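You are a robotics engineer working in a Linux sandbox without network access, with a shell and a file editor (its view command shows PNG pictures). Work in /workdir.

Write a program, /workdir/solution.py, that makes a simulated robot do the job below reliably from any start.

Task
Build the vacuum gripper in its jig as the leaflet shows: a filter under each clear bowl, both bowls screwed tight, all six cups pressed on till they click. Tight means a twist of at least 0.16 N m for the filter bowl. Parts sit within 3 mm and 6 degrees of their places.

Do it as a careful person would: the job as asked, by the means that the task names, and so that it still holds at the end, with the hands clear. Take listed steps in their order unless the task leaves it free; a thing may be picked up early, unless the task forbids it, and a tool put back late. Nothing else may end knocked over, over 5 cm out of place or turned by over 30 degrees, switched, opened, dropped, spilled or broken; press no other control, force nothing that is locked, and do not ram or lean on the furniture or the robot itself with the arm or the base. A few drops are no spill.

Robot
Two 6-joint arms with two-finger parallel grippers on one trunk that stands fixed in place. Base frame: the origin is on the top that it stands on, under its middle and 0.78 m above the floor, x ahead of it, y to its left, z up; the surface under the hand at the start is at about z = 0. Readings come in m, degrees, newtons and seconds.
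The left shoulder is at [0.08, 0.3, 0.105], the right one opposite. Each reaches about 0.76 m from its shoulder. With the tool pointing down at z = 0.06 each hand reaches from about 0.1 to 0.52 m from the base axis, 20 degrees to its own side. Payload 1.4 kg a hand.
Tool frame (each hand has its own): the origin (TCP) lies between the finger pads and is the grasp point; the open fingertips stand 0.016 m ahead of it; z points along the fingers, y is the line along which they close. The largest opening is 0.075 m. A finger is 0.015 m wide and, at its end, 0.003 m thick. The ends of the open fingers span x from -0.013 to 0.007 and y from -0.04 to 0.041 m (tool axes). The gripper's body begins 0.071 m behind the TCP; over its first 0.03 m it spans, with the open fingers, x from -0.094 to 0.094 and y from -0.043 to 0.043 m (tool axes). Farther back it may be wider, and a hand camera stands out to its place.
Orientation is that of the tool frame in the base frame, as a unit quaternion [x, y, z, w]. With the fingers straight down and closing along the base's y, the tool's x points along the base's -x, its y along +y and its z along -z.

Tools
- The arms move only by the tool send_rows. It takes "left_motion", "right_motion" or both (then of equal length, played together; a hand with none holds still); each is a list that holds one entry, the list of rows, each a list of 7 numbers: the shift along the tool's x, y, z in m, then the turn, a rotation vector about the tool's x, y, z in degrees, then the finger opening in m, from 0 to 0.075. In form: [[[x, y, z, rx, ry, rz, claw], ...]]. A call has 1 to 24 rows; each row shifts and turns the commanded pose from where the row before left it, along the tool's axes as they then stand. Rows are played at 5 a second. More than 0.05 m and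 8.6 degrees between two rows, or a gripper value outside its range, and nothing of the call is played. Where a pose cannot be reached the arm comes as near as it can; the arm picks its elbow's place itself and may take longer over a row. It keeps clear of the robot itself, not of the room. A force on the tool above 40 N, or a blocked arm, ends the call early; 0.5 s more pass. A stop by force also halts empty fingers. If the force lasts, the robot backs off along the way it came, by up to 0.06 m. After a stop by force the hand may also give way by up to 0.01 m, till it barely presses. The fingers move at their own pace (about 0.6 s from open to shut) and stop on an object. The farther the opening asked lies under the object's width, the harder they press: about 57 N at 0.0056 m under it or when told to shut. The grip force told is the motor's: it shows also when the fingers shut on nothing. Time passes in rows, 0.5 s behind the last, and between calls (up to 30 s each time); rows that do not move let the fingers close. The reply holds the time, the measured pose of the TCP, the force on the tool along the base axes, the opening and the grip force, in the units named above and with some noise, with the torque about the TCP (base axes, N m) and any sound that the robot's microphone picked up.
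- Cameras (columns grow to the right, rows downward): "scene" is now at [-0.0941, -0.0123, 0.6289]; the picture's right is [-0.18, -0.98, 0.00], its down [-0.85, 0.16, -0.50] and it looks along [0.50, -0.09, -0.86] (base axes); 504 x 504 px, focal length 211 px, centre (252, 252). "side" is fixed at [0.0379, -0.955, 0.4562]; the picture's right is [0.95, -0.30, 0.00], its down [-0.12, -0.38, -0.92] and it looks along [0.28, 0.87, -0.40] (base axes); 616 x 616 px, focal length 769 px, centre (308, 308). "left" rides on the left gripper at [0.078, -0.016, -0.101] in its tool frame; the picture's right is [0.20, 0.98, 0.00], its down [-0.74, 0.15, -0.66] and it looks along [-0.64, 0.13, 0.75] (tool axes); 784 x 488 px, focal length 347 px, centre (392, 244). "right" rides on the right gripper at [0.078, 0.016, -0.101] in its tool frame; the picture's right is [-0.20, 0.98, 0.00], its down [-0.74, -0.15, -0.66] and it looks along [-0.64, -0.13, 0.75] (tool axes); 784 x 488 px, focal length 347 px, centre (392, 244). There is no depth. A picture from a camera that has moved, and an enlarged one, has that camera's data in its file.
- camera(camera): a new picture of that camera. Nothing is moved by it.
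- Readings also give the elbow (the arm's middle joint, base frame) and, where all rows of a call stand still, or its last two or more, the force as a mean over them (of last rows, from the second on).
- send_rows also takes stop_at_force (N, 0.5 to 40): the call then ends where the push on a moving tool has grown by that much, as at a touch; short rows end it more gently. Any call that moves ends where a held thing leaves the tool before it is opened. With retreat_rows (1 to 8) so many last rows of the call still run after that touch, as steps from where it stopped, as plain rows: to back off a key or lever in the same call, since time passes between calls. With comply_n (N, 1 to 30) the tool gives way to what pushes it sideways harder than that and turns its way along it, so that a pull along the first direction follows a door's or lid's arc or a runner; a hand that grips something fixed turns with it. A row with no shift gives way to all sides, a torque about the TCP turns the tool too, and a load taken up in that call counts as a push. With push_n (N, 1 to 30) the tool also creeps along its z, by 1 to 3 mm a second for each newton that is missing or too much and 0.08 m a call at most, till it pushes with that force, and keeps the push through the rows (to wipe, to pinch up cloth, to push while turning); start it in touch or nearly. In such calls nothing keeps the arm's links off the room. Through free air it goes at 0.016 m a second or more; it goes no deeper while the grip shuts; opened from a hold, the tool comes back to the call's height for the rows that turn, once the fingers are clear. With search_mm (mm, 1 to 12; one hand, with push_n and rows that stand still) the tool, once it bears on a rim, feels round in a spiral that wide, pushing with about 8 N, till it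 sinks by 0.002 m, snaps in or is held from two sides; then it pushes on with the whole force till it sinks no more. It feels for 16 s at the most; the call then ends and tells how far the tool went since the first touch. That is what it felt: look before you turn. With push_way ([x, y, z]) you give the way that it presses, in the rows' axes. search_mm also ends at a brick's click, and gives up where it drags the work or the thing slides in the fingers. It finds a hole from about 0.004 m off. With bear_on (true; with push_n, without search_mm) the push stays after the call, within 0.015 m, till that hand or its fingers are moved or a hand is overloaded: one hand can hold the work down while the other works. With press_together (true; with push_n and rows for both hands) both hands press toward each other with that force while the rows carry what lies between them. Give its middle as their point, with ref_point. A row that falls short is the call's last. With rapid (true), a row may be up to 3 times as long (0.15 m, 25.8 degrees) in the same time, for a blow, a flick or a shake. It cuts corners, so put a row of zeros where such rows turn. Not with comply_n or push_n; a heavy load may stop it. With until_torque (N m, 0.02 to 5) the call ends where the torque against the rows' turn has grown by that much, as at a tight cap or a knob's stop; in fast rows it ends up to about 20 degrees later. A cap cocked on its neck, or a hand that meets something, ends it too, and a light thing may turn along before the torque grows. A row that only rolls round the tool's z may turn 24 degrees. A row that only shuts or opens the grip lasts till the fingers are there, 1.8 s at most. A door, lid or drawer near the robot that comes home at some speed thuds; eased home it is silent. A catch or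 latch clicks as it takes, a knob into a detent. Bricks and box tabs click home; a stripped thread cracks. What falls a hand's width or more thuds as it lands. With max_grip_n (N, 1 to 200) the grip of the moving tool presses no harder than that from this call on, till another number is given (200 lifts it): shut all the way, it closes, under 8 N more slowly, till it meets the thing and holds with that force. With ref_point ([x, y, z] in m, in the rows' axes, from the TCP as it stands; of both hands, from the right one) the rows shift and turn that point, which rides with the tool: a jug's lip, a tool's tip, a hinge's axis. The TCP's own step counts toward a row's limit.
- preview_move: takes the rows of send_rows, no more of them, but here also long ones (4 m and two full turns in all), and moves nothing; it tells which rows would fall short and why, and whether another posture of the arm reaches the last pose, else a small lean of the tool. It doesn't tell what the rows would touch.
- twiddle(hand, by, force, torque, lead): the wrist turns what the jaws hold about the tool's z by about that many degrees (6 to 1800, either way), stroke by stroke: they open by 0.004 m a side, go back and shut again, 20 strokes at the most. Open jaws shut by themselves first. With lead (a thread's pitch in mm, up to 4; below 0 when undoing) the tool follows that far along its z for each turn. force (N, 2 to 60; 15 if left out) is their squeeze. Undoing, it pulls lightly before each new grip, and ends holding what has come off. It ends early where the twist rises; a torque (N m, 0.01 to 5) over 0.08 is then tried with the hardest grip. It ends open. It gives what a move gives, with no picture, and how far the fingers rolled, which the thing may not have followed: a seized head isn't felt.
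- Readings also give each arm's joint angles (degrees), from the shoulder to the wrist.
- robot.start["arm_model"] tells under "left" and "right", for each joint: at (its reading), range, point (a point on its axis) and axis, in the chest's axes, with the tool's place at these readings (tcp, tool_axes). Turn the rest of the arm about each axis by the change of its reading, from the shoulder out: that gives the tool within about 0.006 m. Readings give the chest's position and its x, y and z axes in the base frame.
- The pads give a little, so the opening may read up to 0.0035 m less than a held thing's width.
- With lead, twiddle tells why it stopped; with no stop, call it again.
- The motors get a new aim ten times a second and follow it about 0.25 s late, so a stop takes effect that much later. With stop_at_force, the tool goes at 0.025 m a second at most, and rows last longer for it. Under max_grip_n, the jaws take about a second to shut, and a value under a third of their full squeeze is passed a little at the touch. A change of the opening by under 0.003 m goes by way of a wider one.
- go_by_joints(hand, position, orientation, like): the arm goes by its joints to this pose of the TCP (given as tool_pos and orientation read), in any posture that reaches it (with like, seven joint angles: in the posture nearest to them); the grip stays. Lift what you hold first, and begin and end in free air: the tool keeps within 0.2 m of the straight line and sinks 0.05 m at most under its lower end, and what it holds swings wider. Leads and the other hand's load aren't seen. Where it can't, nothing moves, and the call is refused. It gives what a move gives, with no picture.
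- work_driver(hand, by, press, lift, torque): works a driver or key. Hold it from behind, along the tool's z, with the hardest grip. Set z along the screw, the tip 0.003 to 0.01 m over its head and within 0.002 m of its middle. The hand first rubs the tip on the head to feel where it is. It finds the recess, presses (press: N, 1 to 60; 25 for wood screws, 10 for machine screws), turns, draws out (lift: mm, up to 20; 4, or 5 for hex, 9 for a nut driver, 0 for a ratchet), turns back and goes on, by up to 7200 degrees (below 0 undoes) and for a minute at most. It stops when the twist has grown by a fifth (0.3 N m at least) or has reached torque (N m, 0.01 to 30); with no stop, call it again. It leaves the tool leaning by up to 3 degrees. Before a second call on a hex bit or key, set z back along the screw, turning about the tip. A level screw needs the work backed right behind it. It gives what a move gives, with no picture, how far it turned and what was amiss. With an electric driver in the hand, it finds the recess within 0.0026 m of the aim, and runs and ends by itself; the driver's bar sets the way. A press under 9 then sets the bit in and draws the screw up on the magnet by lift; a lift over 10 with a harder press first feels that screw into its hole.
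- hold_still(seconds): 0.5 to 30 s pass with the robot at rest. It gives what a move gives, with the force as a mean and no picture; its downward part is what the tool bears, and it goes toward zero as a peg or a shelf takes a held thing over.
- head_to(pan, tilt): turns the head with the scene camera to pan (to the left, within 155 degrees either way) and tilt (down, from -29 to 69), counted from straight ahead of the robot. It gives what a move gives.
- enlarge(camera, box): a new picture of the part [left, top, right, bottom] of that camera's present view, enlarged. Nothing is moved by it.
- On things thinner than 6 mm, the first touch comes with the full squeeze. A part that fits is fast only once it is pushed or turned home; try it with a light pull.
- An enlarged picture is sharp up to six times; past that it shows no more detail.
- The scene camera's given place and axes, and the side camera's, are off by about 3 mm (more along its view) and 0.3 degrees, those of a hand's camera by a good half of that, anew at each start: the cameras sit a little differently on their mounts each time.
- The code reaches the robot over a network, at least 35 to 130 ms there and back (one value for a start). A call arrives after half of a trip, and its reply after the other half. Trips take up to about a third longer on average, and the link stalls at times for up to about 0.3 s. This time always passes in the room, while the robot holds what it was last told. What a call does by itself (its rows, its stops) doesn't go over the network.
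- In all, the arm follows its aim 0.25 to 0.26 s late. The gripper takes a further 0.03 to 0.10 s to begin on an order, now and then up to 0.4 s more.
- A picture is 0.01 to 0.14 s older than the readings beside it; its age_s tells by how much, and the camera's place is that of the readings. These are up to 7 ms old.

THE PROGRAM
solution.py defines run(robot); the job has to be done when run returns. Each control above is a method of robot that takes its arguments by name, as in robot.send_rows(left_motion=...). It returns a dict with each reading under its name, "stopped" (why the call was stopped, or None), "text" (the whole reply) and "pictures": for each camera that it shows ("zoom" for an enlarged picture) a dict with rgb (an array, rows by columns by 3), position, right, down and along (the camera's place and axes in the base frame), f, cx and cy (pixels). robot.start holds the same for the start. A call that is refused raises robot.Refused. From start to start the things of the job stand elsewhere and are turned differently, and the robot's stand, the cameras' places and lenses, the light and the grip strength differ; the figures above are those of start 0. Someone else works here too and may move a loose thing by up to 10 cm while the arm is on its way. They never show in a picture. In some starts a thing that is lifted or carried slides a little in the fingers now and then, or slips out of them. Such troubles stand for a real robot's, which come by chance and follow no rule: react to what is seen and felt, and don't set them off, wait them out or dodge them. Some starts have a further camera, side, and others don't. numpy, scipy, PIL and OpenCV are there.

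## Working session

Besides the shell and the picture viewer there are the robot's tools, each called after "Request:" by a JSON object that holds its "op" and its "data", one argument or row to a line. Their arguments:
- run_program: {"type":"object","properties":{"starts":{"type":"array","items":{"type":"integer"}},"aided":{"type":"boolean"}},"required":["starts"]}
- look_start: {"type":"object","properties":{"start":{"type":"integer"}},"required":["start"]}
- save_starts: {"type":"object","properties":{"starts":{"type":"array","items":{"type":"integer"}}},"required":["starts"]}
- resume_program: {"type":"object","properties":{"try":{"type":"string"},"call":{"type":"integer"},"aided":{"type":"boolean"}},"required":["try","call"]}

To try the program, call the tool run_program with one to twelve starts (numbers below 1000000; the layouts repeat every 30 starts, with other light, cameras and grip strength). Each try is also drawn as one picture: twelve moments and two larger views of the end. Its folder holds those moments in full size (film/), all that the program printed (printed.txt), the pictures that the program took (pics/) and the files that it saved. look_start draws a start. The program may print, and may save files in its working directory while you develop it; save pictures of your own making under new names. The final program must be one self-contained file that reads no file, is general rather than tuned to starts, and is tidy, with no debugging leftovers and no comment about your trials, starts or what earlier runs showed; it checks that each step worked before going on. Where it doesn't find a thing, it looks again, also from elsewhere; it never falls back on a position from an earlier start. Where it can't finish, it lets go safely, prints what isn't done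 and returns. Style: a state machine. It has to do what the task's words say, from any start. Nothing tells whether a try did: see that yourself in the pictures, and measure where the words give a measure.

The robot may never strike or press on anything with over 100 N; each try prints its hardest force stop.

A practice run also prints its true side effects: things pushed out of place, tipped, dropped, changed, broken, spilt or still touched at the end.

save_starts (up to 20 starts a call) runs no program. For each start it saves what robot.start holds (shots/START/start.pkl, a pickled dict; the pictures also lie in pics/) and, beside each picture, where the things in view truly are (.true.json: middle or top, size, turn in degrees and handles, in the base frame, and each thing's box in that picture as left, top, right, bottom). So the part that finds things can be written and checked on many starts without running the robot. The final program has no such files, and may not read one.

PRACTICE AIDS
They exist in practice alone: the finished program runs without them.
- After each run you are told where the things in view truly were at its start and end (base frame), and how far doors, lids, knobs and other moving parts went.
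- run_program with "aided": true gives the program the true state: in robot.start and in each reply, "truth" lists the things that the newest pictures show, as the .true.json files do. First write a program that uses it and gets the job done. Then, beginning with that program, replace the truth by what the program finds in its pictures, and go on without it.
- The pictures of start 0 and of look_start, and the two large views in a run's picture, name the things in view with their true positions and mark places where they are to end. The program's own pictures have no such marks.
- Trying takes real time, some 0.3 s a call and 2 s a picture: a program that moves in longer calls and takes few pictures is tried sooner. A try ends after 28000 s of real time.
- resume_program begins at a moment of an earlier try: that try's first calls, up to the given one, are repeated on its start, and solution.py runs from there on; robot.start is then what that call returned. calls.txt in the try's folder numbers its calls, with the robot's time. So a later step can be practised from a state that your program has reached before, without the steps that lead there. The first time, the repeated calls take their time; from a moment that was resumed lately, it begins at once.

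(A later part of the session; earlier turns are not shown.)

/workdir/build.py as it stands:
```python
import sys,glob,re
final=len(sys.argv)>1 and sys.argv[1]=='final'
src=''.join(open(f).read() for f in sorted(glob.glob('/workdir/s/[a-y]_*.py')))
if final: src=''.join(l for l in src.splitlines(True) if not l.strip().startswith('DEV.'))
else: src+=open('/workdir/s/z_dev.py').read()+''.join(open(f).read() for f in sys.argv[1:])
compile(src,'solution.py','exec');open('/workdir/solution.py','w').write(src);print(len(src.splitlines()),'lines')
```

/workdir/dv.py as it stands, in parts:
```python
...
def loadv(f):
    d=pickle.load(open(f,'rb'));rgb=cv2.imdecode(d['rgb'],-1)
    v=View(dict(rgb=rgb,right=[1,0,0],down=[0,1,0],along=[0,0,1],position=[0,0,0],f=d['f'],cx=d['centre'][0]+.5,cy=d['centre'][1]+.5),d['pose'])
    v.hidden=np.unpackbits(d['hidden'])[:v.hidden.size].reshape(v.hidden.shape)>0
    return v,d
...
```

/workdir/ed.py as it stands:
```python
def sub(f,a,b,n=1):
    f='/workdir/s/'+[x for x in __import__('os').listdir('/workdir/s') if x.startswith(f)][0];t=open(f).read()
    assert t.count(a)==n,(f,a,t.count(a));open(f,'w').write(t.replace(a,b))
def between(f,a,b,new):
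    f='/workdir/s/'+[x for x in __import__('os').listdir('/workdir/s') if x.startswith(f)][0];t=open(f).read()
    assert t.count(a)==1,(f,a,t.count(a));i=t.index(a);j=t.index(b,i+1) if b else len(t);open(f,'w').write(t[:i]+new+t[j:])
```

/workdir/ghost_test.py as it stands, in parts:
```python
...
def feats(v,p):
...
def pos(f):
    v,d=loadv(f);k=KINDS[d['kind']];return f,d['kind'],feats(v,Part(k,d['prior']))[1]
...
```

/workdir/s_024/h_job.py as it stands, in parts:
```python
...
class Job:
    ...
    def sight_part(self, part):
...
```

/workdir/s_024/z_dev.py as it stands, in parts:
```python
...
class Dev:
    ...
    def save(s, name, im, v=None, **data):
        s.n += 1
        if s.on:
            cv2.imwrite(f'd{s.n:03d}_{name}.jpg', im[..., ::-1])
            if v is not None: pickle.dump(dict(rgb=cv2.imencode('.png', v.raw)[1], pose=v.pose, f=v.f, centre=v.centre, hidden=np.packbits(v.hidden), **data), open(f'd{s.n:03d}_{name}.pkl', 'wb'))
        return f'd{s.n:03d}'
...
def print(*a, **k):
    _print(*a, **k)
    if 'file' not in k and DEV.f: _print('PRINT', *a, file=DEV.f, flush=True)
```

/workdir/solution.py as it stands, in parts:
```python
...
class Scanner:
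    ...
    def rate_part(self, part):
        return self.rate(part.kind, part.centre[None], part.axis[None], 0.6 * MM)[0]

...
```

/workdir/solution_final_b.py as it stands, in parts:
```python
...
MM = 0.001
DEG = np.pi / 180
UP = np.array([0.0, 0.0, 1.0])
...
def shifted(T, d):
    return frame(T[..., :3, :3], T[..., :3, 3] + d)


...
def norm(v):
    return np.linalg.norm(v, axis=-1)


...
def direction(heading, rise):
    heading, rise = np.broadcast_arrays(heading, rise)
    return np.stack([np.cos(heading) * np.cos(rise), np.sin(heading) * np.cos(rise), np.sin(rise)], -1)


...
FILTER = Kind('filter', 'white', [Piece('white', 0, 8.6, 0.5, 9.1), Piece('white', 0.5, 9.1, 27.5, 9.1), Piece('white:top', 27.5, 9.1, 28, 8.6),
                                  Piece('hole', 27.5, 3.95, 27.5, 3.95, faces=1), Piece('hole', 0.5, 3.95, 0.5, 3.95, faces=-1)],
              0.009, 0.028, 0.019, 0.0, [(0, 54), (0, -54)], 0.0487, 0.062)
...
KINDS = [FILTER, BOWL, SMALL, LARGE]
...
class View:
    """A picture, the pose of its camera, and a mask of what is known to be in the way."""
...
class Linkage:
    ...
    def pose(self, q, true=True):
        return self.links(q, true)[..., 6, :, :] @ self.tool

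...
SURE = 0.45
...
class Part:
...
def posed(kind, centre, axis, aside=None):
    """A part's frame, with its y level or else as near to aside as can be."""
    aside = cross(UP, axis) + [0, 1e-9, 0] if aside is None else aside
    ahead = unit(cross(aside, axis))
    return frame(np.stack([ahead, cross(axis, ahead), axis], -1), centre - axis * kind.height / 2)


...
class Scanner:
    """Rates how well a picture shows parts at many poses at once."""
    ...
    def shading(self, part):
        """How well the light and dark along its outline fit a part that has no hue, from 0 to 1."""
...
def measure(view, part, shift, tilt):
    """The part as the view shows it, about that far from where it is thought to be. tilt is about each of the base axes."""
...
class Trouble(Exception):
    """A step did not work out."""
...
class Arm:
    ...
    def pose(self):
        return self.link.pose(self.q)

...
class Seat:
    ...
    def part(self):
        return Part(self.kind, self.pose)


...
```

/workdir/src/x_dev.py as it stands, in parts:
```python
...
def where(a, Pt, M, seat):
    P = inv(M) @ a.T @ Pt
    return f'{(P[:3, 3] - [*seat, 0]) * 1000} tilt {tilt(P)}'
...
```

```bash
cd /workdir && cat > off_test.py <<'E'
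exec(open('/workdir/ghost_test.py').read().split("def pos(f)")[0])
def saved(a):
    f,shift=a;v,d=loadv(f);k=KINDS[d['kind']];true=Part(k,d['found']).centre
    m,F=feats(v,Part(k,shifted(d['prior'],shift)))
    m2,G=feats(v,m) if F[0]>0.4 else (m,F)
    return [d['kind'],norm(shift)/MM,norm(m.centre-true)/MM,*F,norm(m2.centre-true)/MM,*G]
if __name__=='__main__':
    A,B=pickle.load(open('ghost.pkl','rb'));F=[a[0] for a in A if a[2][0]>0.6];rng=np.random.default_rng(0)
    jobs=[(f,direction(rng.uniform(0,7),0.0)*rng.uniform(.012,.05)) for f in F*3]
    from multiprocessing import Pool
    cv2.setNumThreads(1)
    with Pool(2) as P: R=np.array(P.map(saved,jobs))
    np.save('off.npy',R)
    print('kind shift err | score hits shading dz tilt vis moved | err2 score2 hits2 shading2 dz2 tilt2 vis2 moved2')
    W=R[(R[:,2]>4)&(R[:,3]>=SURE)&(R[:,5]>=0.3)];print(len(R),'cases; wrong and accepted',len(W),[int((W[:,0]==k).sum()) for k in range(4)])
    np.set_printoptions(threshold=100000,linewidth=200)
    print(W[np.argsort(-W[:,3])][:30][:,[0,1,2,3,4,5,6,7,9,10,11,14,17]])
E
OMP_NUM_THREADS=1 OPENBLAS_NUM_THREADS=1 timeout 570 python off_test.py
```

```text
(no output)
```

```bash
cd /workdir && ls -la off.npy 2>&1; pkill -f off_test.py; OMP_NUM_THREADS=1 OPENBLAS_NUM_THREADS=1 python off_test.py > off.txt 2>&1; cat off.txt
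```

```text
ls: cannot access 'off.npy': No such file or directory
Still running in the background as job /tmp/bash_jobs.1000/51f4e7559fff (pid 7292).
```

```bash
cd /workdir && cat off.txt; python - <<'E'
import numpy as np,pickle
np.set_printoptions(precision=2,suppress=True,linewidth=200)
R=np.load('off.npy');A,B=pickle.load(open('ghost.pkl','rb'))
T=np.array([a[2] for a in A if a[2][0]>0.6]);N=np.array([b[2] for b in B if b[0]!=25])
W=R[R[:,2]>4][:,3:10];G=R[R[:,2]<=4][:,3:10]
rules={'now':lambda F:(F[:,0]>=.45)&(F[:,2]>=.3),
 'score>.56':lambda F:F[:,0]>.56,'score>.6':lambda F:F[:,0]>.6,
 'score>.56,hits>.6':lambda F:(F[:,0]>.56)&(F[:,1]>.6),
 'score>.45,hits>.7':lambda F:(F[:,0]>.45)&(F[:,1]>.7),
 'score>.56,dz<8,tilt<4':lambda F:(F[:,0]>.56)&(F[:,3]<8)&(F[:,4]<4),
 'score>.45,dz<8,tilt<4':lambda F:(F[:,0]>.45)&(F[:,3]<8)&(F[:,4]<4),
 'near or (sure)':lambda F:((F[:,0]>=.45)&(F[:,6]<8))|((F[:,0]>.65)&(F[:,2]>.3))}
for n,r in rules.items(): print(f'{n:26s} real {r(T).sum()}/{len(T)}  moved+right {r(G).sum()}/{len(G)}  moved+wrong {r(W).sum()}/{len(W)}  bare {r(N).sum()}/{len(N)}')
E
```

```text
kind shift err | score hits shading dz tilt vis moved | err2 score2 hits2 shading2 dz2 tilt2 vis2 moved2
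732 cases; wrong and accepted 29 [1, 9, 5, 14]
[[ 3.   44.67  4.29  0.79  0.66  1.    2.1   2.04 42.06  0.01  0.78  0.65  4.3 ]
 [ 3.   42.9   4.92  0.77  0.57  1.    5.67  2.27 38.94  0.01  0.81  4.2   4.91]
 [ 3.   40.96  8.08  0.67  0.54  1.    6.51  2.89 34.72  0.03  0.86  1.39  8.11]
 [ 1.   22.28  4.55  0.66  0.64  1.    3.58  6.02 24.79  0.02  0.88  0.75  4.54]
 [ 2.   36.96 13.34  0.65  0.61  1.   14.07  6.44 36.22  0.04  0.83  3.34 13.38]
 [ 1.   19.57  8.04  0.62  0.61  1.    0.66  2.81 30.46  0.01  0.82  1.06  8.05]
 [ 0.   27.55 14.74  0.6   0.65  0.31 10.89  3.47 20.03  4.72  0.83  4.27 10.03]
 [ 3.   45.8  10.61  0.6   0.51  1.    8.12  3.3  38.21  0.57  0.82  1.67 10.06]
 [ 1.   34.87 11.29  0.6   0.6   1.    2.49  5.82 27.91  0.01  0.8   1.8  11.27]
 [ 3.   44.56  8.82  0.6   0.64  1.    5.47 12.68 36.23  0.01  0.76  2.36  8.83]
 [ 2.   38.88  7.78  0.6   0.56  1.    3.94  2.48 33.13  0.03  0.73  0.23  7.75]
 [ 3.   34.7   7.8   0.58  0.5   1.    6.95 12.96 30.16  0.02  0.82  2.82  7.82]
 [ 3.   42.26 21.85  0.58  0.47  1.   12.5   2.67 34.31  0.01  0.85  0.77 21.84]
 [ 1.   27.8  15.11  0.56  0.75  1.    1.09  3.06 16.07  0.04  0.8   0.53 15.15]
 [ 1.   35.59 18.4   0.55  0.74  1.    4.73  4.32 24.34  0.03  0.83  0.99 18.37]
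 [ 3.   34.28  7.57  0.55  0.54  1.    4.16  8.36 32.26  0.03  0.86  2.2   7.55]
 [ 3.   38.93  6.78  0.52  0.48  1.    4.67  8.39 33.86  0.    0.79  2.09  6.77]
 [ 3.   44.37 11.41  0.52  0.5   1.    2.2   1.95 37.08  0.03  0.81  1.1  11.38]
 [ 3.   44.15 56.72  0.5   0.6   1.    9.4   2.62 35.96 57.75  0.6  11.31  4.19]
 [ 1.   34.5  17.85  0.49  0.7   1.    1.69  8.78 26.73  0.2   0.79  1.47 17.65]
 [ 3.   43.39 20.21  0.49  0.49  1.   14.74  6.41 32.77  0.02  0.79  2.08 20.23]
 [ 1.   40.46 40.44  0.48  0.61  0.31 11.7   0.2  22.82 40.26  0.48 11.59  0.18]
 [ 2.   36.8  12.44  0.48  0.64  1.    3.92  3.85 32.6   0.01  0.78  2.78 12.45]
 [ 3.   42.36 28.24  0.47  0.59  1.    7.7   2.19 36.43  0.02  0.79  1.3  28.23]
 [ 1.   45.76 38.22  0.47  0.73  0.47  1.72  3.26 14.69 38.43  0.47  1.87  0.26]
 [ 1.   39.82 41.84  0.46  0.7   0.64  5.19  0.81 15.19 42.11  0.46  5.46  0.41]
 [ 2.   49.46 28.35  0.45  0.56  1.   10.5   4.19 32.07  0.03  0.77  3.33 28.38]
 [ 3.   48.92 26.89  0.45  0.7   1.    1.05  7.43 31.05  0.01  0.76  2.36 26.88]
 [ 2.   36.93 31.17  0.45  0.62  1.    9.17  6.29 24.15  0.01  0.79  0.4  31.18]]
now                        real 244/244  moved+right 437/438  moved+wrong 29/294  bare 0/34
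score>.56                  real 244/244  moved+right 438/438  moved+wrong 20/294  bare 0/34
score>.6                   real 244/244  moved+right 437/438  moved+wrong 13/294  bare 0/34
score>.56,hits>.6          real 244/244  moved+right 434/438  moved+wrong 11/294  bare 0/34
score>.45,hits>.7          real 243/244  moved+right 425/438  moved+wrong 6/294  bare 0/34
score>.56,dz<8,tilt<4      real 243/244  moved+right 435/438  moved+wrong 5/294  bare 0/34
score>.45,dz<8,tilt<4      real 243/244  moved+right 435/438  moved+wrong 12/294  bare 0/34
near or (sure)             real 244/244  moved+right 435/438  moved+wrong 4/294  bare 0/34
```

```bash
cd /workdir && python - <<'E'
from ed import *
between('h','    def sight_part(self, part):','            self.ghosts.append(part)\n            raise Trouble(f\'the {part.kind.name} is not where','''    def sight_part(self, part):
        """Measures a loose part. If it seems to have moved, it is measured again from there and has to show all the more clearly."""
        view, tilt = self.close_view(part, 0.05), np.array([2, 2, 8]) * DEG
        seen = measure(view, part, 0.008, tilt)
        needed = 1.25 - 0.25 * Scanner(view).shading(seen)
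        if norm(seen.centre - part.centre) > 0.008:
            seen, needed = measure(view, seen, 0.008, tilt), 1.45
        if seen.score < needed * SURE:
''')
E
grep -n "def sight_part" -A14 s/h_job.py; cat > rule_test.py <<'E'
exec(open('/workdir/dv.py').read())
R=np.load('off.npy');far=R[:,9]>8
score=np.where(far,R[:,11],R[:,3]);err=np.where(far,R[:,10],R[:,2]);ok=score>=SURE*np.where(far,1.45,1.25-0.25*R[:,5])
print('moved 12-50 mm: accepted right',(ok&(err<=4)).sum(),'accepted wrong',(ok&(err>4)).sum(),err[ok&(err>4)],'looked for again',(~ok).sum())
class J(Job):
    def __init__(s,v): s.v=v;s.ghosts=[];s.bench=type('B',(),{'rested':staticmethod(lambda p:p.pose)})
    def close_view(s,*a): return s.v
def accepts(v,p):
    try: J(v).sight_part(p);return True
    except Trouble: return False
def raw(a):
    f,uv,t=a;v=View(dict(json.load(open(f+'.json')),rgb=np.asarray(Image.open(f+'.png').convert('RGB'))));rng=np.random.default_rng(t)
    ray=v.pose[:3,:3]@np.r_[(uv[:2]+rng.normal(size=2)*uv[2]-v.centre)/v.f,1];c=v.pose[:3,3]+ray*(0.023-v.pose[2,3])/ray[2]
    return accepts(v,Part(FILTER,posed(FILTER,c,UP)))
def real(f):
    v,d=loadv(f);p=Part(KINDS[d['kind']],d['prior']);return accepts(v,p) and norm(p.centre-Part(p.kind,d['found']).centre)<0.002
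from multiprocessing import Pool
cv2.setNumThreads(1)
A,B=pickle.load(open('ghost.pkl','rb'))
with Pool(2) as P:
    for name,f,uv,n in (('144 bare','runs/022_start144/pics/111_zoom',[392,244,25],30),('144 bare','runs/022_start144/pics/115_zoom',[392,244,25],30),('176 shadow','runs/024_start176/pics/098_zoom',[403,245,8],6)):
        print(name,'accepted',sum(P.map(raw,[(f,np.array(uv,float),t) for t in range(n)])),'of',n,flush=True)
    F=[a[0] for a in A if a[2][0]>0.6];r=P.map(real,F);print('real parts accepted',sum(r),'of',len(F),[f for f,x in zip(F,r) if not x])
E
OMP_NUM_THREADS=1 OPENBLAS_NUM_THREADS=1 timeout 560 python rule_test.py
```

```text
330:    def sight_part(self, part):
331-        """Measures a loose part. If it seems to have moved, it is measured again from there and has to show all the more clearly."""
332-        view, tilt = self.close_view(part, 0.05), np.array([2, 2, 8]) * DEG
333-        seen = measure(view, part, 0.008, tilt)
334-        needed = 1.25 - 0.25 * Scanner(view).shading(seen)
335-        if norm(seen.centre - part.centre) > 0.008:
336-            seen, needed = measure(view, seen, 0.008, tilt), 1.45
337-        if seen.score < needed * SURE:
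338-            self.ghosts.append(part)
339-            raise Trouble(f'the {part.kind.name} is not where it was seen')
340-        part.pose = self.bench.rested(seen)
341-        self.drift = frame(p=seen.centre - part.centre)
342-
343-    def sight_load(self):
344-        """Measures how the load sits in the fingers."""
moved 12-50 mm: accepted right 482 accepted wrong 4 [ 8.96 81.13  4.72  4.22] looked for again 246
144 bare accepted 0 of 30
144 bare accepted 0 of 30
176 shadow accepted 3 of 6
real parts accepted 243 of 244 ['runs/020_start81/d021_m_fi.pkl']
```

```bash
cd /workdir && OMP_NUM_THREADS=1 python - <<'E'
exec(open('/workdir/rule_test.py').read().split('from multiprocessing')[0])
v,d=loadv('runs/020_start81/d021_m_fi.pkl');k=KINDS[d['kind']];old=Part(k,d['found']);print('saved: moved',(old.centre-Part(k,d['prior']).centre)/MM,'score',Scanner(v).rate_part(old))
for t in range(3):
    p=Part(k,d['prior']);print(accepts(v,p),(p.centre-old.centre)/MM,Scanner(v).rate_part(p))
E
python build.py final && python lint.py; grep -c -E "DEV|undo" solution.py; md5sum solution.py; cp solution.py solution_final_c.py; rm -rf s_025; cp -r s s_025
```

```text
moved 12-50 mm: accepted right 482 accepted wrong 4 [ 8.96 81.13  4.72  4.22] looked for again 246
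saved: moved [-0.07  3.44 10.63] score 0.7288398692810457
True [ -1.91   0.32 -13.69] 0.9035947712418301
True [-1.37  0.43 -9.42] 0.8819444444444445
True [-1.35  0.43 -9.47] 0.8727124183006536
1538 lines
io: []
longest 146
0
e8b1902b9db4c19788ab6bef4f99e3a7  solution.py
```

Request:
{"op": "run_program", "data": {
  "starts": [204,206,199,188,194,197,198,200,203,205,209,201]
}}

```text
start 204: the program ran to its end; ended at 994 s after 594 calls; force stops 0; side effects: none; picture: runs/025_start204/film.png
truly, at the start (base frame, m): filter middle [0.374, 0.088, 0.023], turned 38.0 degrees; filter middle [0.379, -0.234, 0.023], turned 109.0 degrees; filter bowl middle [0.214, 0.039, 0.031], turned 93.0 degrees; filter bowl middle [0.431, -0.258, 0.031], turned -135.0 degrees; large bellows cup middle [0.375, 0.275, 0.026], turned -90.0 degrees; small bellows cup middle [0.295, 0.195, 0.026], turned -90.0 degrees; large bellows cup middle [0.375, 0.195, 0.026], turned -90.0 degrees; large bellows cup middle [0.295, 0.275, 0.026], turned -90.0 degrees; small bellows cup middle [0.311, -0.408, 0.026], turned -41.0 degrees; large bellows cup middle [0.319, -0.259, 0.026], turned -95.0 degrees; gripper leaflet middle [0.55, 0.135, 0.133], turned -90.0 degrees; letter m middle [0.561, -0.138, 0.03], turned -98.0 degrees; letter r middle [0.641, -0.354, 0.072], turned -101.0 degrees; gripper manifold middle [0.324, -0.07, 0.046], turned -90.0 degrees; gripper kit board middle [0.315, -0.07, 0.016], turned -90.0 degrees; letter a middle [0.64, -0.414, 0.072], turned -11.0 degrees
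truly, at the end (base frame, m): filter middle [0.315, -0.016, 0.063], turned 53.0 degrees; filter middle [0.315, -0.124, 0.063], turned -161.0 degrees; filter bowl middle [0.315, -0.016, 0.061], turned 78.0 degrees; filter bowl middle [0.315, -0.124, 0.061], turned -105.0 degrees; large bellows cup middle [0.28, 0.038, 0.09], turned -120.0 degrees; small bellows cup middle [0.351, -0.07, 0.09], turned -105.0 degrees; large bellows cup middle [0.352, 0.038, 0.09], turned -120.0 degrees; large bellows cup middle [0.351, -0.178, 0.09], turned -60.0 degrees; small bellows cup middle [0.279, -0.07, 0.09], turned 20.0 degrees; large bellows cup middle [0.279, -0.178, 0.09], turned -65.0 degrees
A filter is on.
A filter is on.
A bowl is on.
The bowl stops at a twist of 0.45 N m.
A bowl is on.
The bowl stops at a twist of 0.44 N m.
A small cup is on and has clicked.
A small cup is on and has clicked.
A large cup is on and has clicked.
A large cup is on and has clicked.
A large cup is on and has clicked.
A large cup is on and has clicked.
The gripper is built.

start 206: the program ran to its end; ended at 760 s after 496 calls; force stops 0; side effects: none; picture: runs/025_start206/film.png
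truly, at the start (base frame, m): filter middle [0.232, -0.009, 0.023], turned -167.0 degrees; filter middle [0.377, -0.495, 0.023], turned 139.0 degrees; filter bowl middle [0.163, -0.102, 0.031], turned 72.0 degrees; filter bowl middle [0.254, -0.524, 0.031], turned 155.0 degrees; large bellows cup middle [0.325, 0.175, 0.026], turned -90.0 degrees; small bellows cup middle [0.255, 0.124, 0.026], turned -112.0 degrees; large bellows cup middle [0.325, 0.095, 0.026], turned -90.0 degrees; large bellows cup middle [0.245, 0.175, 0.026], turned -90.0 degrees; small bellows cup middle [0.287, -0.334, 0.026], turned -109.0 degrees; large bellows cup middle [0.214, -0.354, 0.026], turned -71.0 degrees; letter m middle [0.511, -0.238, 0.03], turned -98.0 degrees; gripper manifold middle [0.274, -0.17, 0.046], turned -90.0 degrees; gripper kit board middle [0.265, -0.17, 0.016], turned -90.0 degrees; letter r middle [0.591, -0.454, 0.072], turned -101.0 degrees; gripper leaflet middle [0.5, 0.035, 0.133], turned -90.0 degrees; letter a middle [0.59, -0.514, 0.072], turned -11.0 degrees
truly, at the end (base frame, m): filter middle [0.264, -0.224, 0.063], turned 150.0 degrees; filter middle [0.264, -0.115, 0.063], turned -131.0 degrees; filter bowl middle [0.264, -0.223, 0.061], turned 27.0 degrees; filter bowl middle [0.264, -0.115, 0.061], turned -130.0 degrees; large bellows cup middle [0.228, -0.277, 0.09], turned -165.0 degrees; small bellows cup middle [0.228, -0.169, 0.09], turned -171.0 degrees; large bellows cup middle [0.228, -0.061, 0.09], turned -104.0 degrees; large bellows cup middle [0.3, -0.061, 0.09], turned 179.0 degrees; small bellows cup middle [0.3, -0.169, 0.09], turned -5.0 degrees; large bellows cup middle [0.3, -0.277, 0.09], turned 19.0 degrees
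A filter is on.
A filter is on.
A bowl is on.
The bowl stops at a twist of 0.59 N m.
A bowl is on.
The bowl stops at a twist of 0.45 N m.
A small cup is on and has clicked.
A small cup is on and has clicked.
A large cup is on and has clicked.
A large cup is on and has clicked.
A large cup is on and has clicked.
A large cup is on and has clicked.
The gripper is built.

start 199: the program ran to its end; ended at 850 s after 532 calls; force stops 0; side effects: none; picture: runs/025_start199/film.png
truly, at the start (base frame, m): filter middle [0.426, -0.068, 0.023], turned 90.0 degrees; filter middle [0.397, -0.384, 0.023], turned -82.0 degrees; filter bowl middle [0.229, 0.111, 0.031], turned -126.0 degrees; filter bowl middle [0.479, -0.284, 0.022], turned 158.0 degrees; large bellows cup middle [0.375, 0.175, 0.026], turned -90.0 degrees; small bellows cup middle [0.322, 0.126, 0.026], turned 38.0 degrees; large bellows cup middle [0.375, 0.095, 0.026], turned -90.0 degrees; large bellows cup middle [0.295, 0.175, 0.026], turned -90.0 degrees; small bellows cup middle [0.466, -0.443, 0.011], turned 87.0 degrees; large bellows cup middle [0.389, -0.492, 0.026], turned 25.0 degrees; gripper manifold middle [0.324, -0.17, 0.046], turned -90.0 degrees; gripper kit board middle [0.315, -0.17, 0.016], turned -90.0 degrees; letter m middle [0.561, -0.238, 0.03], turned -98.0 degrees; letter r middle [0.641, -0.454, 0.072], turned -101.0 degrees; gripper leaflet middle [0.55, 0.035, 0.133], turned -90.0 degrees; letter a middle [0.64, -0.514, 0.072], turned -11.0 degrees
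truly, at the end (base frame, m): filter middle [0.314, -0.115, 0.063], turned 75.0 degrees; filter middle [0.314, -0.223, 0.063], turned -36.0 degrees; filter bowl middle [0.314, -0.223, 0.061], turned -172.0 degrees; filter bowl middle [0.314, -0.115, 0.061], turned -171.0 degrees; large bellows cup middle [0.35, -0.277, 0.09], turned -119.0 degrees; small bellows cup middle [0.278, -0.169, 0.09], turned -22.0 degrees; large bellows cup middle [0.278, -0.277, 0.09], turned -135.0 degrees; large bellows cup middle [0.35, -0.061, 0.09], turned 180.0 degrees; small bellows cup middle [0.35, -0.169, 0.09], turned 92.0 degrees; large bellows cup middle [0.278, -0.061, 0.09], turned 85.0 degrees
A filter is on.
A filter is on.
fetch: the bowl is not where it was seen
A bowl is on.
The bowl stops at a twist of 0.52 N m.
A bowl is on.
The bowl stops at a twist of 0.35 N m.
A small cup is on and has clicked.
A small cup is on and has clicked.
A large cup is on and has clicked.
A large cup is on and has clicked.
A large cup is on and has clicked.
A large cup is on and has clicked.
The gripper is built.

start 188: the program ran to its end; ended at 764 s after 503 calls; force stops 0; side effects: none; picture: runs/025_start188/film.png
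truly, at the start (base frame, m): filter middle [0.248, -0.062, 0.023], turned 37.0 degrees; filter middle [0.357, -0.566, 0.023], turned -146.0 degrees; filter bowl middle [0.173, -0.004, 0.031], turned -70.0 degrees; filter bowl middle [0.196, -0.547, 0.031], turned -108.0 degrees; large bellows cup middle [0.325, 0.125, 0.026], turned -90.0 degrees; small bellows cup middle [0.231, 0.056, 0.026], turned -36.0 degrees; large bellows cup middle [0.325, 0.045, 0.026], turned -90.0 degrees; large bellows cup middle [0.245, 0.125, 0.026], turned -90.0 degrees; small bellows cup middle [0.304, -0.554, 0.026], turned -85.0 degrees; large bellows cup middle [0.422, -0.369, 0.017], turned 98.0 degrees; letter m middle [0.511, -0.288, 0.03], turned -98.0 degrees; gripper manifold middle [0.274, -0.22, 0.046], turned -90.0 degrees; gripper kit board middle [0.265, -0.22, 0.016], turned -90.0 degrees; letter r middle [0.591, -0.504, 0.072], turned -101.0 degrees; gripper leaflet middle [0.5, -0.015, 0.133], turned -90.0 degrees; capital letter s middle [0.642, -0.518, 0.072], turned -105.0 degrees
truly, at the end (base frame, m): filter middle [0.264, -0.273, 0.063], turned -53.0 degrees; filter middle [0.265, -0.166, 0.063], turned -71.0 degrees; filter bowl middle [0.265, -0.274, 0.061], turned -131.0 degrees; filter bowl middle [0.265, -0.166, 0.061], turned -18.0 degrees; large bellows cup middle [0.229, -0.328, 0.09], turned -105.0 degrees; small bellows cup middle [0.229, -0.22, 0.09], turned -82.0 degrees; large bellows cup middle [0.301, -0.328, 0.09], turned -105.0 degrees; large bellows cup middle [0.301, -0.112, 0.09], turned 180.0 degrees; small bellows cup middle [0.301, -0.22, 0.09], turned -40.0 degrees; large bellows cup middle [0.229, -0.112, 0.09], turned 128.0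 degrees
A filter is on.
A filter is on.
A bowl is on.
The bowl stops at a twist of 0.52 N m.
A bowl is on.
The bowl stops at a twist of 0.42 N m.
A small cup is on and has clicked.
A small cup is on and has clicked.
A large cup is on and has clicked.
A large cup is on and has clicked.
A large cup is on and has clicked.
A large cup is on and has clicked.
The gripper is built.

start 194: the program ran to its end; ended at 793 s after 510 calls; force stops 0; side effects: none; picture: runs/025_start194/film.png
truly, at the start (base frame, m): filter middle [0.365, 0.07, 0.023], turned -90.0 degrees; filter middle [0.332, -0.452, 0.023], turned 101.0 degrees; filter bowl middle [0.304, 0.227, 0.031], turned 73.0 degrees; filter bowl middle [0.416, -0.26, 0.031], turned 0.0 degrees; large bellows cup middle [0.375, 0.225, 0.026], turned -90.0 degrees; small bellows cup middle [0.295, 0.145, 0.026], turned -90.0 degrees; large bellows cup middle [0.375, 0.145, 0.026], turned -90.0 degrees; large bellows cup middle [0.241, 0.139, 0.026], turned 59.0 degrees; small bellows cup middle [0.311, -0.405, 0.026], turned 102.0 degrees; large bellows cup middle [0.43, -0.18, 0.026], turned 115.0 degrees; gripper manifold middle [0.324, -0.12, 0.046], turned -90.0 degrees; letter m middle [0.561, -0.188, 0.03], turned -98.0 degrees; gripper kit board middle [0.315, -0.12, 0.016], turned -90.0 degrees; gripper leaflet middle [0.55, 0.085, 0.133], turned -90.0 degrees; letter r middle [0.641, -0.404, 0.072], turned -101.0 degrees; letter a middle [0.64, -0.464, 0.072], turned -11.0 degrees
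truly, at the end (base frame, m): filter middle [0.315, -0.066, 0.063], turned -90.0 degrees; filter middle [0.314, -0.174, 0.063], turned 161.0 degrees; filter bowl middle [0.314, -0.066, 0.061], turned 46.0 degrees; filter bowl middle [0.314, -0.174, 0.061], turned 29.0 degrees; large bellows cup middle [0.35, -0.012, 0.09], turned -121.0 degrees; small bellows cup middle [0.35, -0.12, 0.09], turned -135.0 degrees; large bellows cup middle [0.35, -0.228, 0.09], turned -89.0 degrees; large bellows cup middle [0.278, -0.012, 0.09], turned 29.0 degrees; small bellows cup middle [0.278, -0.12, 0.09], turned 132.0 degrees; large bellows cup middle [0.278, -0.228, 0.09], turned 131.0 degrees
A filter is on.
A filter is on.
A bowl is on.
The bowl stops at a twist of 0.42 N m.
A bowl is on.
The bowl stops at a twist of 0.01 N m.
A small cup is on and has clicked.
A small cup is on and has clicked.
A large cup is on and has clicked.
A large cup is on and has clicked.
A large cup is on and has clicked.
A large cup is on and has clicked.
The gripper is built.

start 197: the program ran to its end; ended at 1742 s after 960 calls; force stops 0; side effects: none; picture: runs/025_start197/film.png
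truly, at the start (base frame, m): filter middle [0.366, 0.045, 0.023], turned 117.0 degrees; filter middle [0.21, -0.423, 0.023], turned 26.0 degrees; filter bowl middle [0.174, 0.228, 0.031], turned -40.0 degrees; filter bowl middle [0.388, -0.403, 0.031], turned 83.0 degrees; large bellows cup middle [0.325, 0.275, 0.026], turned -90.0 degrees; small bellows cup middle [0.245, 0.195, 0.026], turned -90.0 degrees; large bellows cup middle [0.325, 0.195, 0.026], turned -90.0 degrees; large bellows cup middle [0.258, 0.262, 0.026], turned -124.0 degrees; small bellows cup middle [0.484, -0.209, 0.017], turned 50.0 degrees; large bellows cup middle [0.41, -0.176, 0.017], turned 109.0 degrees; gripper leaflet middle [0.5, 0.135, 0.133], turned -90.0 degrees; letter r middle [0.591, -0.354, 0.072], turned -101.0 degrees; letter m middle [0.511, -0.138, 0.03], turned -98.0 degrees; letter a middle [0.59, -0.414, 0.072], turned -11.0 degrees; capital letter s middle [0.642, -0.368, 0.072], turned -105.0 degrees; letter box middle [0.616, -0.433, 0.047], turned -102.0 degrees
truly, at the end (base frame, m): filter middle [0.264, -0.015, 0.063], turned 102.0 degrees; filter middle [0.265, -0.124, 0.063], turned 131.0 degrees; filter bowl middle [0.264, -0.016, 0.061], turned -70.0 degrees; filter bowl middle [0.264, -0.124, 0.061], turned 157.0 degrees; large bellows cup middle [0.228, 0.038, 0.09], turned -150.0 degrees; small bellows cup middle [0.3, -0.07, 0.09], turned -105.0 degrees; large bellows cup middle [0.228, -0.178, 0.09], turned -121.0 degrees; large bellows cup middle [0.3, 0.038, 0.09], turned 175.0 degrees; small bellows cup middle [0.228, -0.07, 0.09], turned 51.0 degrees; large bellows cup middle [0.468, -0.248, 0.017], turned -26.0 degrees
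A filter is on.
A filter is on.
A bowl is on.
The bowl stops at a twist of 0.55 N m.
A bowl is on.
The bowl stops at a twist of 0.48 N m.
A small cup is on and has clicked.
A small cup is on and has clicked.
fetch: the large cup is not where it was seen
A large cup is on and has clicked.
A large cup is on and has clicked.
A large cup is on and has clicked.
choose: no way to bring a large cup to its place
choose: no way to bring a large cup to its place
choose: no way to bring a large cup to its place
choose: no way to bring a large cup to its place
choose: no way to bring a large cup to its place
choose: no way to bring a large cup to its place
choose: no way to bring a large cup to its place
choose: no way to bring a large cup to its place
choose: no way to bring a large cup to its place
choose: no way to bring a large cup to its place
choose: no way to bring a large cup to its place
choose: no way to bring a large cup to its place
choose: no way to bring a large cup to its place
choose: no way to bring a large cup to its place
choose: no way to bring a large cup to its place
choose: no way to bring a large cup to its place
choose: no way to bring a large cup to its place
choose: no way to bring a large cup to its place
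choose: no way to bring a large cup to its place
choose: no way to bring a large cup to its place
choose: no way to bring a large cup to its place
choose: no way to bring a large cup to its place
choose: no way to bring a large cup to its place
Not done: large cup

start 198: the program ran to its end; ended at 760 s after 497 calls; force stops 0; side effects: none; picture: runs/025_start198/film.png
truly, at the start (base frame, m): filter middle [0.419, -0.006, 0.023], turned 167.0 degrees; filter middle [0.46, -0.222, 0.014], turned -53.0 degrees; filter bowl middle [0.314, 0.036, 0.031], turned 22.0 degrees; filter bowl middle [0.486, -0.274, 0.022], turned -66.0 degrees; large bellows cup middle [0.375, 0.175, 0.026], turned -90.0 degrees; small bellows cup middle [0.25, 0.109, 0.026], turned 178.0 degrees; large bellows cup middle [0.375, 0.095, 0.026], turned -90.0 degrees; large bellows cup middle [0.259, 0.167, 0.026], turned -164.0 degrees; small bellows cup middle [0.411, -0.531, 0.026], turned -46.0 degrees; large bellows cup middle [0.329, -0.519, 0.026], turned 112.0 degrees; gripper manifold middle [0.324, -0.17, 0.046], turned -90.0 degrees; gripper kit board middle [0.315, -0.17, 0.016], turned -90.0 degrees; letter m middle [0.561, -0.238, 0.03], turned -98.0 degrees; letter r middle [0.641, -0.454, 0.072], turned -101.0 degrees; gripper leaflet middle [0.55, 0.035, 0.133], turned -90.0 degrees; letter a middle [0.64, -0.514, 0.072], turned -11.0 degrees
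truly, at the end (base frame, m): filter middle [0.315, -0.116, 0.063], turned 176.0 degrees; filter middle [0.315, -0.224, 0.063], turned -38.0 degrees; filter bowl middle [0.314, -0.224, 0.061], turned -7.0 degrees; filter bowl middle [0.314, -0.116, 0.061], turned -5.0 degrees; large bellows cup middle [0.35, -0.062, 0.09], turned -120.0 degrees; small bellows cup middle [0.35, -0.17, 0.09], turned 133.0 degrees; large bellows cup middle [0.278, -0.062, 0.09], turned -118.0 degrees; large bellows cup middle [0.35, -0.278, 0.09], turned 152.0 degrees; small bellows cup middle [0.278, -0.17, 0.09], turned 43.0 degrees; large bellows cup middle [0.278, -0.278, 0.09], turned 157.0 degrees
A filter is on.
A filter is on.
A bowl is on.
The bowl stops at a twist of 0.42 N m.
A bowl is on.
The bowl stops at a twist of 0.32 N m.
A small cup is on and has clicked.
A small cup is on and has clicked.
A large cup is on and has clicked.
A large cup is on and has clicked.
A large cup is on and has clicked.
A large cup is on and has clicked.
The gripper is built.

start 200: the program ran to its end; ended at 835 s after 520 calls; force stops 0; side effects: none; picture: runs/025_start200/film.png
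truly, at the start (base frame, m): filter middle [0.424, 0.009, 0.023], turned 21.0 degrees; filter middle [0.39, -0.564, 0.023], turned 58.0 degrees; filter bowl middle [0.205, -0.066, 0.031], turned -156.0 degrees; filter bowl middle [0.336, -0.51, 0.031], turned -101.0 degrees; large bellows cup middle [0.375, 0.175, 0.026], turned -90.0 degrees; small bellows cup middle [0.276, 0.097, 0.026], turned -11.0 degrees; large bellows cup middle [0.375, 0.095, 0.026], turned -90.0 degrees; large bellows cup middle [0.264, 0.177, 0.026], turned 70.0 degrees; small bellows cup middle [0.274, -0.426, 0.026], turned 135.0 degrees; large bellows cup middle [0.491, -0.235, 0.017], turned 6.0 degrees; gripper leaflet middle [0.55, 0.035, 0.133], turned -90.0 degrees; gripper manifold middle [0.324, -0.17, 0.046], turned -90.0 degrees; gripper kit board middle [0.315, -0.17, 0.016], turned -90.0 degrees; letter a middle [0.64, -0.514, 0.072], turned -11.0 degrees; letter r middle [0.641, -0.454, 0.072], turned -101.0 degrees; letter m middle [0.561, -0.238, 0.03], turned -98.0 degrees
truly, at the end (base frame, m): filter middle [0.315, -0.116, 0.063], turned 33.0 degrees; filter middle [0.314, -0.224, 0.063], turned 118.0 degrees; filter bowl middle [0.314, -0.116, 0.061], turned 148.0 degrees; filter bowl middle [0.314, -0.224, 0.061], turned -25.0 degrees; large bellows cup middle [0.35, -0.278, 0.09], turned -120.0 degrees; small bellows cup middle [0.35, -0.17, 0.09], turned -154.0 degrees; large bellows cup middle [0.278, -0.278, 0.09], turned -134.0 degrees; large bellows cup middle [0.278, -0.062, 0.09], turned 26.0 degrees; small bellows cup middle [0.278, -0.17, 0.09], turned -151.0 degrees; large bellows cup middle [0.35, -0.062, 0.09], turned -70.0 degrees
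A filter is on.
A filter is on.
A bowl is on.
The bowl stops at a twist of 0.52 N m.
A bowl is on.
The bowl stops at a twist of 0.33 N m.
A small cup is on and has clicked.
fetch: the small cup is not where it was seen
A small cup is on and has clicked.
A large cup is on and has clicked.
A large cup is on and has clicked.
A large cup is on and has clicked.
A large cup is on and has clicked.
The gripper is built.

start 203: the program ran to its end; ended at 774 s after 503 calls; force stops 0; side effects: none; picture: runs/025_start203/film.png
truly, at the start (base frame, m): filter middle [0.426, -0.078, 0.023], turned -55.0 degrees; filter middle [0.282, -0.511, 0.023], turned 98.0 degrees; filter bowl middle [0.214, -0.172, 0.031], turned -155.0 degrees; filter bowl middle [0.392, -0.485, 0.031], turned -32.0 degrees; large bellows cup middle [0.375, 0.175, 0.026], turned -90.0 degrees; small bellows cup middle [0.246, 0.117, 0.026], turned -90.0 degrees; large bellows cup middle [0.375, 0.095, 0.026], turned -90.0 degrees; large bellows cup middle [0.295, 0.175, 0.026], turned -90.0 degrees; small bellows cup middle [0.341, -0.369, 0.026], turned 116.0 degrees; large bellows cup middle [0.36, -0.422, 0.026], turned -75.0 degrees; gripper leaflet middle [0.55, 0.035, 0.133], turned -90.0 degrees; gripper manifold middle [0.324, -0.17, 0.046], turned -90.0 degrees; gripper kit board middle [0.315, -0.17, 0.016], turned -90.0 degrees; letter a middle [0.64, -0.514, 0.072], turned -11.0 degrees; letter r middle [0.641, -0.454, 0.072], turned -101.0 degrees; letter m middle [0.561, -0.238, 0.03], turned -98.0 degrees
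truly, at the end (base frame, m): filter middle [0.314, -0.115, 0.063], turned -70.0 degrees; filter middle [0.315, -0.224, 0.063], turned 141.0 degrees; filter bowl middle [0.315, -0.224, 0.061], turned -140.0 degrees; filter bowl middle [0.315, -0.116, 0.061], turned 28.0 degrees; large bellows cup middle [0.351, -0.062, 0.09], turned -164.0 degrees; small bellows cup middle [0.279, -0.169, 0.09], turned -149.0 degrees; large bellows cup middle [0.279, -0.061, 0.09], turned -105.0 degrees; large bellows cup middle [0.35, -0.278, 0.09], turned -120.0 degrees; small bellows cup middle [0.351, -0.17, 0.09], turned -179.0 degrees; large bellows cup middle [0.278, -0.277, 0.09], turned -46.0 degrees
A filter is on.
A filter is on.
A bowl is on.
The bowl stops at a twist of 0.42 N m.
A bowl is on.
The bowl stops at a twist of 0.53 N m.
A small cup is on and has clicked.
A small cup is on and has clicked.
A large cup is on and has clicked.
A large cup is on and has clicked.
A large cup is on and has clicked.
A large cup is on and has clicked.
The gripper is built.

start 205: the program ran to its end; ended at 836 s after 530 calls; force stops 0; side effects: none; picture: runs/025_start205/film.png
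truly, at the start (base frame, m): filter middle [0.409, -0.033, 0.023], turned -180.0 degrees; filter middle [0.489, -0.5, 0.014], turned 81.0 degrees; filter bowl middle [0.227, -0.084, 0.031], turned -85.0 degrees; filter bowl middle [0.53, -0.333, 0.022], turned -122.0 degrees; large bellows cup middle [0.375, 0.175, 0.026], turned -90.0 degrees; small bellows cup middle [0.258, 0.122, 0.026], turned -73.0 degrees; large bellows cup middle [0.375, 0.095, 0.026], turned -90.0 degrees; large bellows cup middle [0.248, 0.174, 0.026], turned 28.0 degrees; small bellows cup middle [0.289, -0.496, 0.026], turned -173.0 degrees; large bellows cup middle [0.4, -0.537, 0.026], turned 48.0 degrees; gripper leaflet middle [0.55, 0.035, 0.133], turned -90.0 degrees; gripper manifold middle [0.324, -0.17, 0.046], turned -90.0 degrees; gripper kit board middle [0.315, -0.17, 0.016], turned -90.0 degrees; letter a middle [0.64, -0.514, 0.072], turned -11.0 degrees; letter r middle [0.641, -0.454, 0.072], turned -101.0 degrees; letter m middle [0.561, -0.238, 0.03], turned -98.0 degrees
truly, at the end (base frame, m): filter middle [0.314, -0.224, 0.063], turned 133.0 degrees; filter middle [0.314, -0.116, 0.063], turned 138.0 degrees; filter bowl middle [0.314, -0.116, 0.061], turned -54.0 degrees; filter bowl middle [0.314, -0.224, 0.061], turned -88.0 degrees; large bellows cup middle [0.35, -0.062, 0.09], turned -165.0 degrees; small bellows cup middle [0.35, -0.17, 0.09], turned -133.0 degrees; large bellows cup middle [0.35, -0.278, 0.09], turned -120.0 degrees; large bellows cup middle [0.278, -0.278, 0.09], turned -47.0 degrees; small bellows cup middle [0.278, -0.17, 0.09], turned -113.0 degrees; large bellows cup middle [0.278, -0.062, 0.09], turned 123.0 degrees
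A filter is on.
fetch: the filter is not where it was seen
A filter is on.
A bowl is on.
The bowl stops at a twist of 0.33 N m.
A bowl is on.
The bowl stops at a twist of 0.36 N m.
A small cup is on and has clicked.
A small cup is on and has clicked.
A large cup is on and has clicked.
A large cup is on and has clicked.
A large cup is on and has clicked.
A large cup is on and has clicked.
The gripper is built.

start 209: the program ran to its end; ended at 865 s after 564 calls; force stops 0; side effects: none; picture: runs/025_start209/film.png
truly, at the start (base frame, m): filter middle [0.427, 0.028, 0.023], turned -21.0 degrees; filter middle [0.386, -0.398, 0.023], turned 47.0 degrees; filter bowl middle [0.221, 0.114, 0.031], turned 101.0 degrees; filter bowl middle [0.283, -0.348, 0.031], turned 155.0 degrees; large bellows cup middle [0.375, 0.325, 0.026], turned -90.0 degrees; small bellows cup middle [0.246, 0.24, 0.026], turned -42.0 degrees; large bellows cup middle [0.375, 0.245, 0.026], turned -90.0 degrees; large bellows cup middle [0.32, 0.259, 0.026], turned -126.0 degrees; small bellows cup middle [0.353, -0.25, 0.026], turned 23.0 degrees; large bellows cup middle [0.426, -0.325, 0.026], turned -90.0 degrees; gripper leaflet middle [0.55, 0.185, 0.133], turned -90.0 degrees; letter r middle [0.641, -0.304, 0.072], turned -101.0 degrees; letter a middle [0.64, -0.364, 0.072], turned -11.0 degrees; letter m middle [0.561, -0.088, 0.03], turned -98.0 degrees; letter box middle [0.666, -0.383, 0.047], turned -102.0 degrees; capital letter s middle [0.692, -0.318, 0.072], turned -105.0 degrees
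truly, at the end (base frame, m): filter middle [0.314, 0.035, 0.063], turned -7.0 degrees; filter middle [0.314, -0.073, 0.063], turned 92.0 degrees; filter bowl middle [0.314, 0.035, 0.061], turned 116.0 degrees; filter bowl middle [0.314, -0.073, 0.061], turned -145.0 degrees; large bellows cup middle [0.278, 0.089, 0.09], turned -121.0 degrees; small bellows cup middle [0.278, -0.019, 0.09], turned -42.0 degrees; large bellows cup middle [0.35, 0.089, 0.09], turned -135.0 degrees; large bellows cup middle [0.35, -0.127, 0.09], turned 160.0 degrees; small bellows cup middle [0.35, -0.019, 0.09], turned 39.0 degrees; large bellows cup middle [0.278, -0.127, 0.09], turned -45.0 degrees
A filter is on.
A filter is on.
A bowl is on.
The bowl stops at a twist of 0.43 N m.
A bowl is on.
The bowl stops at a twist of 0.52 N m.
A small cup is on and has clicked.
A small cup is on and has clicked.
A large cup is on and has clicked.
A large cup is on and has clicked.
A large cup is on and has clicked.
A large cup is on and has clicked.
The gripper is built.

start 201: the program ran to its end; ended at 824 s after 530 calls; force stops 0; side effects: none; picture: runs/025_start201/film.png
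truly, at the start (base frame, m): filter middle [0.474, -0.245, 0.009], turned 90.0 degrees; filter middle [0.265, -0.456, 0.023], turned -74.0 degrees; filter bowl middle [0.215, -0.105, 0.031], turned -146.0 degrees; filter bowl middle [0.389, -0.393, 0.031], turned 169.0 degrees; large bellows cup middle [0.375, 0.225, 0.026], turned -90.0 degrees; small bellows cup middle [0.262, 0.23, 0.026], turned -16.0 degrees; large bellows cup middle [0.375, 0.145, 0.026], turned -90.0 degrees; large bellows cup middle [0.242, 0.171, 0.026], turned -31.0 degrees; small bellows cup middle [0.282, -0.507, 0.026], turned 45.0 degrees; large bellows cup middle [0.474, -0.192, 0.017], turned -14.0 degrees; gripper manifold middle [0.324, -0.12, 0.046], turned -90.0 degrees; letter m middle [0.561, -0.188, 0.03], turned -98.0 degrees; gripper kit board middle [0.315, -0.12, 0.016], turned -90.0 degrees; gripper leaflet middle [0.55, 0.085, 0.133], turned -90.0 degrees; letter r middle [0.641, -0.404, 0.072], turned -101.0 degrees; letter a middle [0.64, -0.464, 0.072], turned -11.0 degrees
truly, at the end (base frame, m): filter middle [0.315, -0.066, 0.063], turned 125.0 degrees; filter middle [0.314, -0.174, 0.063], turned 15.0 degrees; filter bowl middle [0.314, -0.066, 0.061], turned -130.0 degrees; filter bowl middle [0.314, -0.174, 0.061], turned -131.0 degrees; large bellows cup middle [0.35, -0.012, 0.09], turned -121.0 degrees; small bellows cup middle [0.35, -0.12, 0.09], turned -46.0 degrees; large bellows cup middle [0.278, -0.012, 0.09], turned -120.0 degrees; large bellows cup middle [0.278, -0.228, 0.09], turned -75.0 degrees; small bellows cup middle [0.278, -0.12, 0.09], turned 120.0 degrees; large bellows cup middle [0.35, -0.228, 0.09], turned 16.0 degrees
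A filter is on.
A filter is on.
A bowl is on.
The bowl stops at a twist of 0.48 N m.
A bowl is on.
The bowl stops at a twist of 0.32 N m.
A small cup is on and has clicked.
A small cup is on and has clicked.
A large cup is on and has clicked.
A large cup is on and has clicked.
A large cup is on and has clicked.
A large cup is on and has clicked.
The gripper is built.
```

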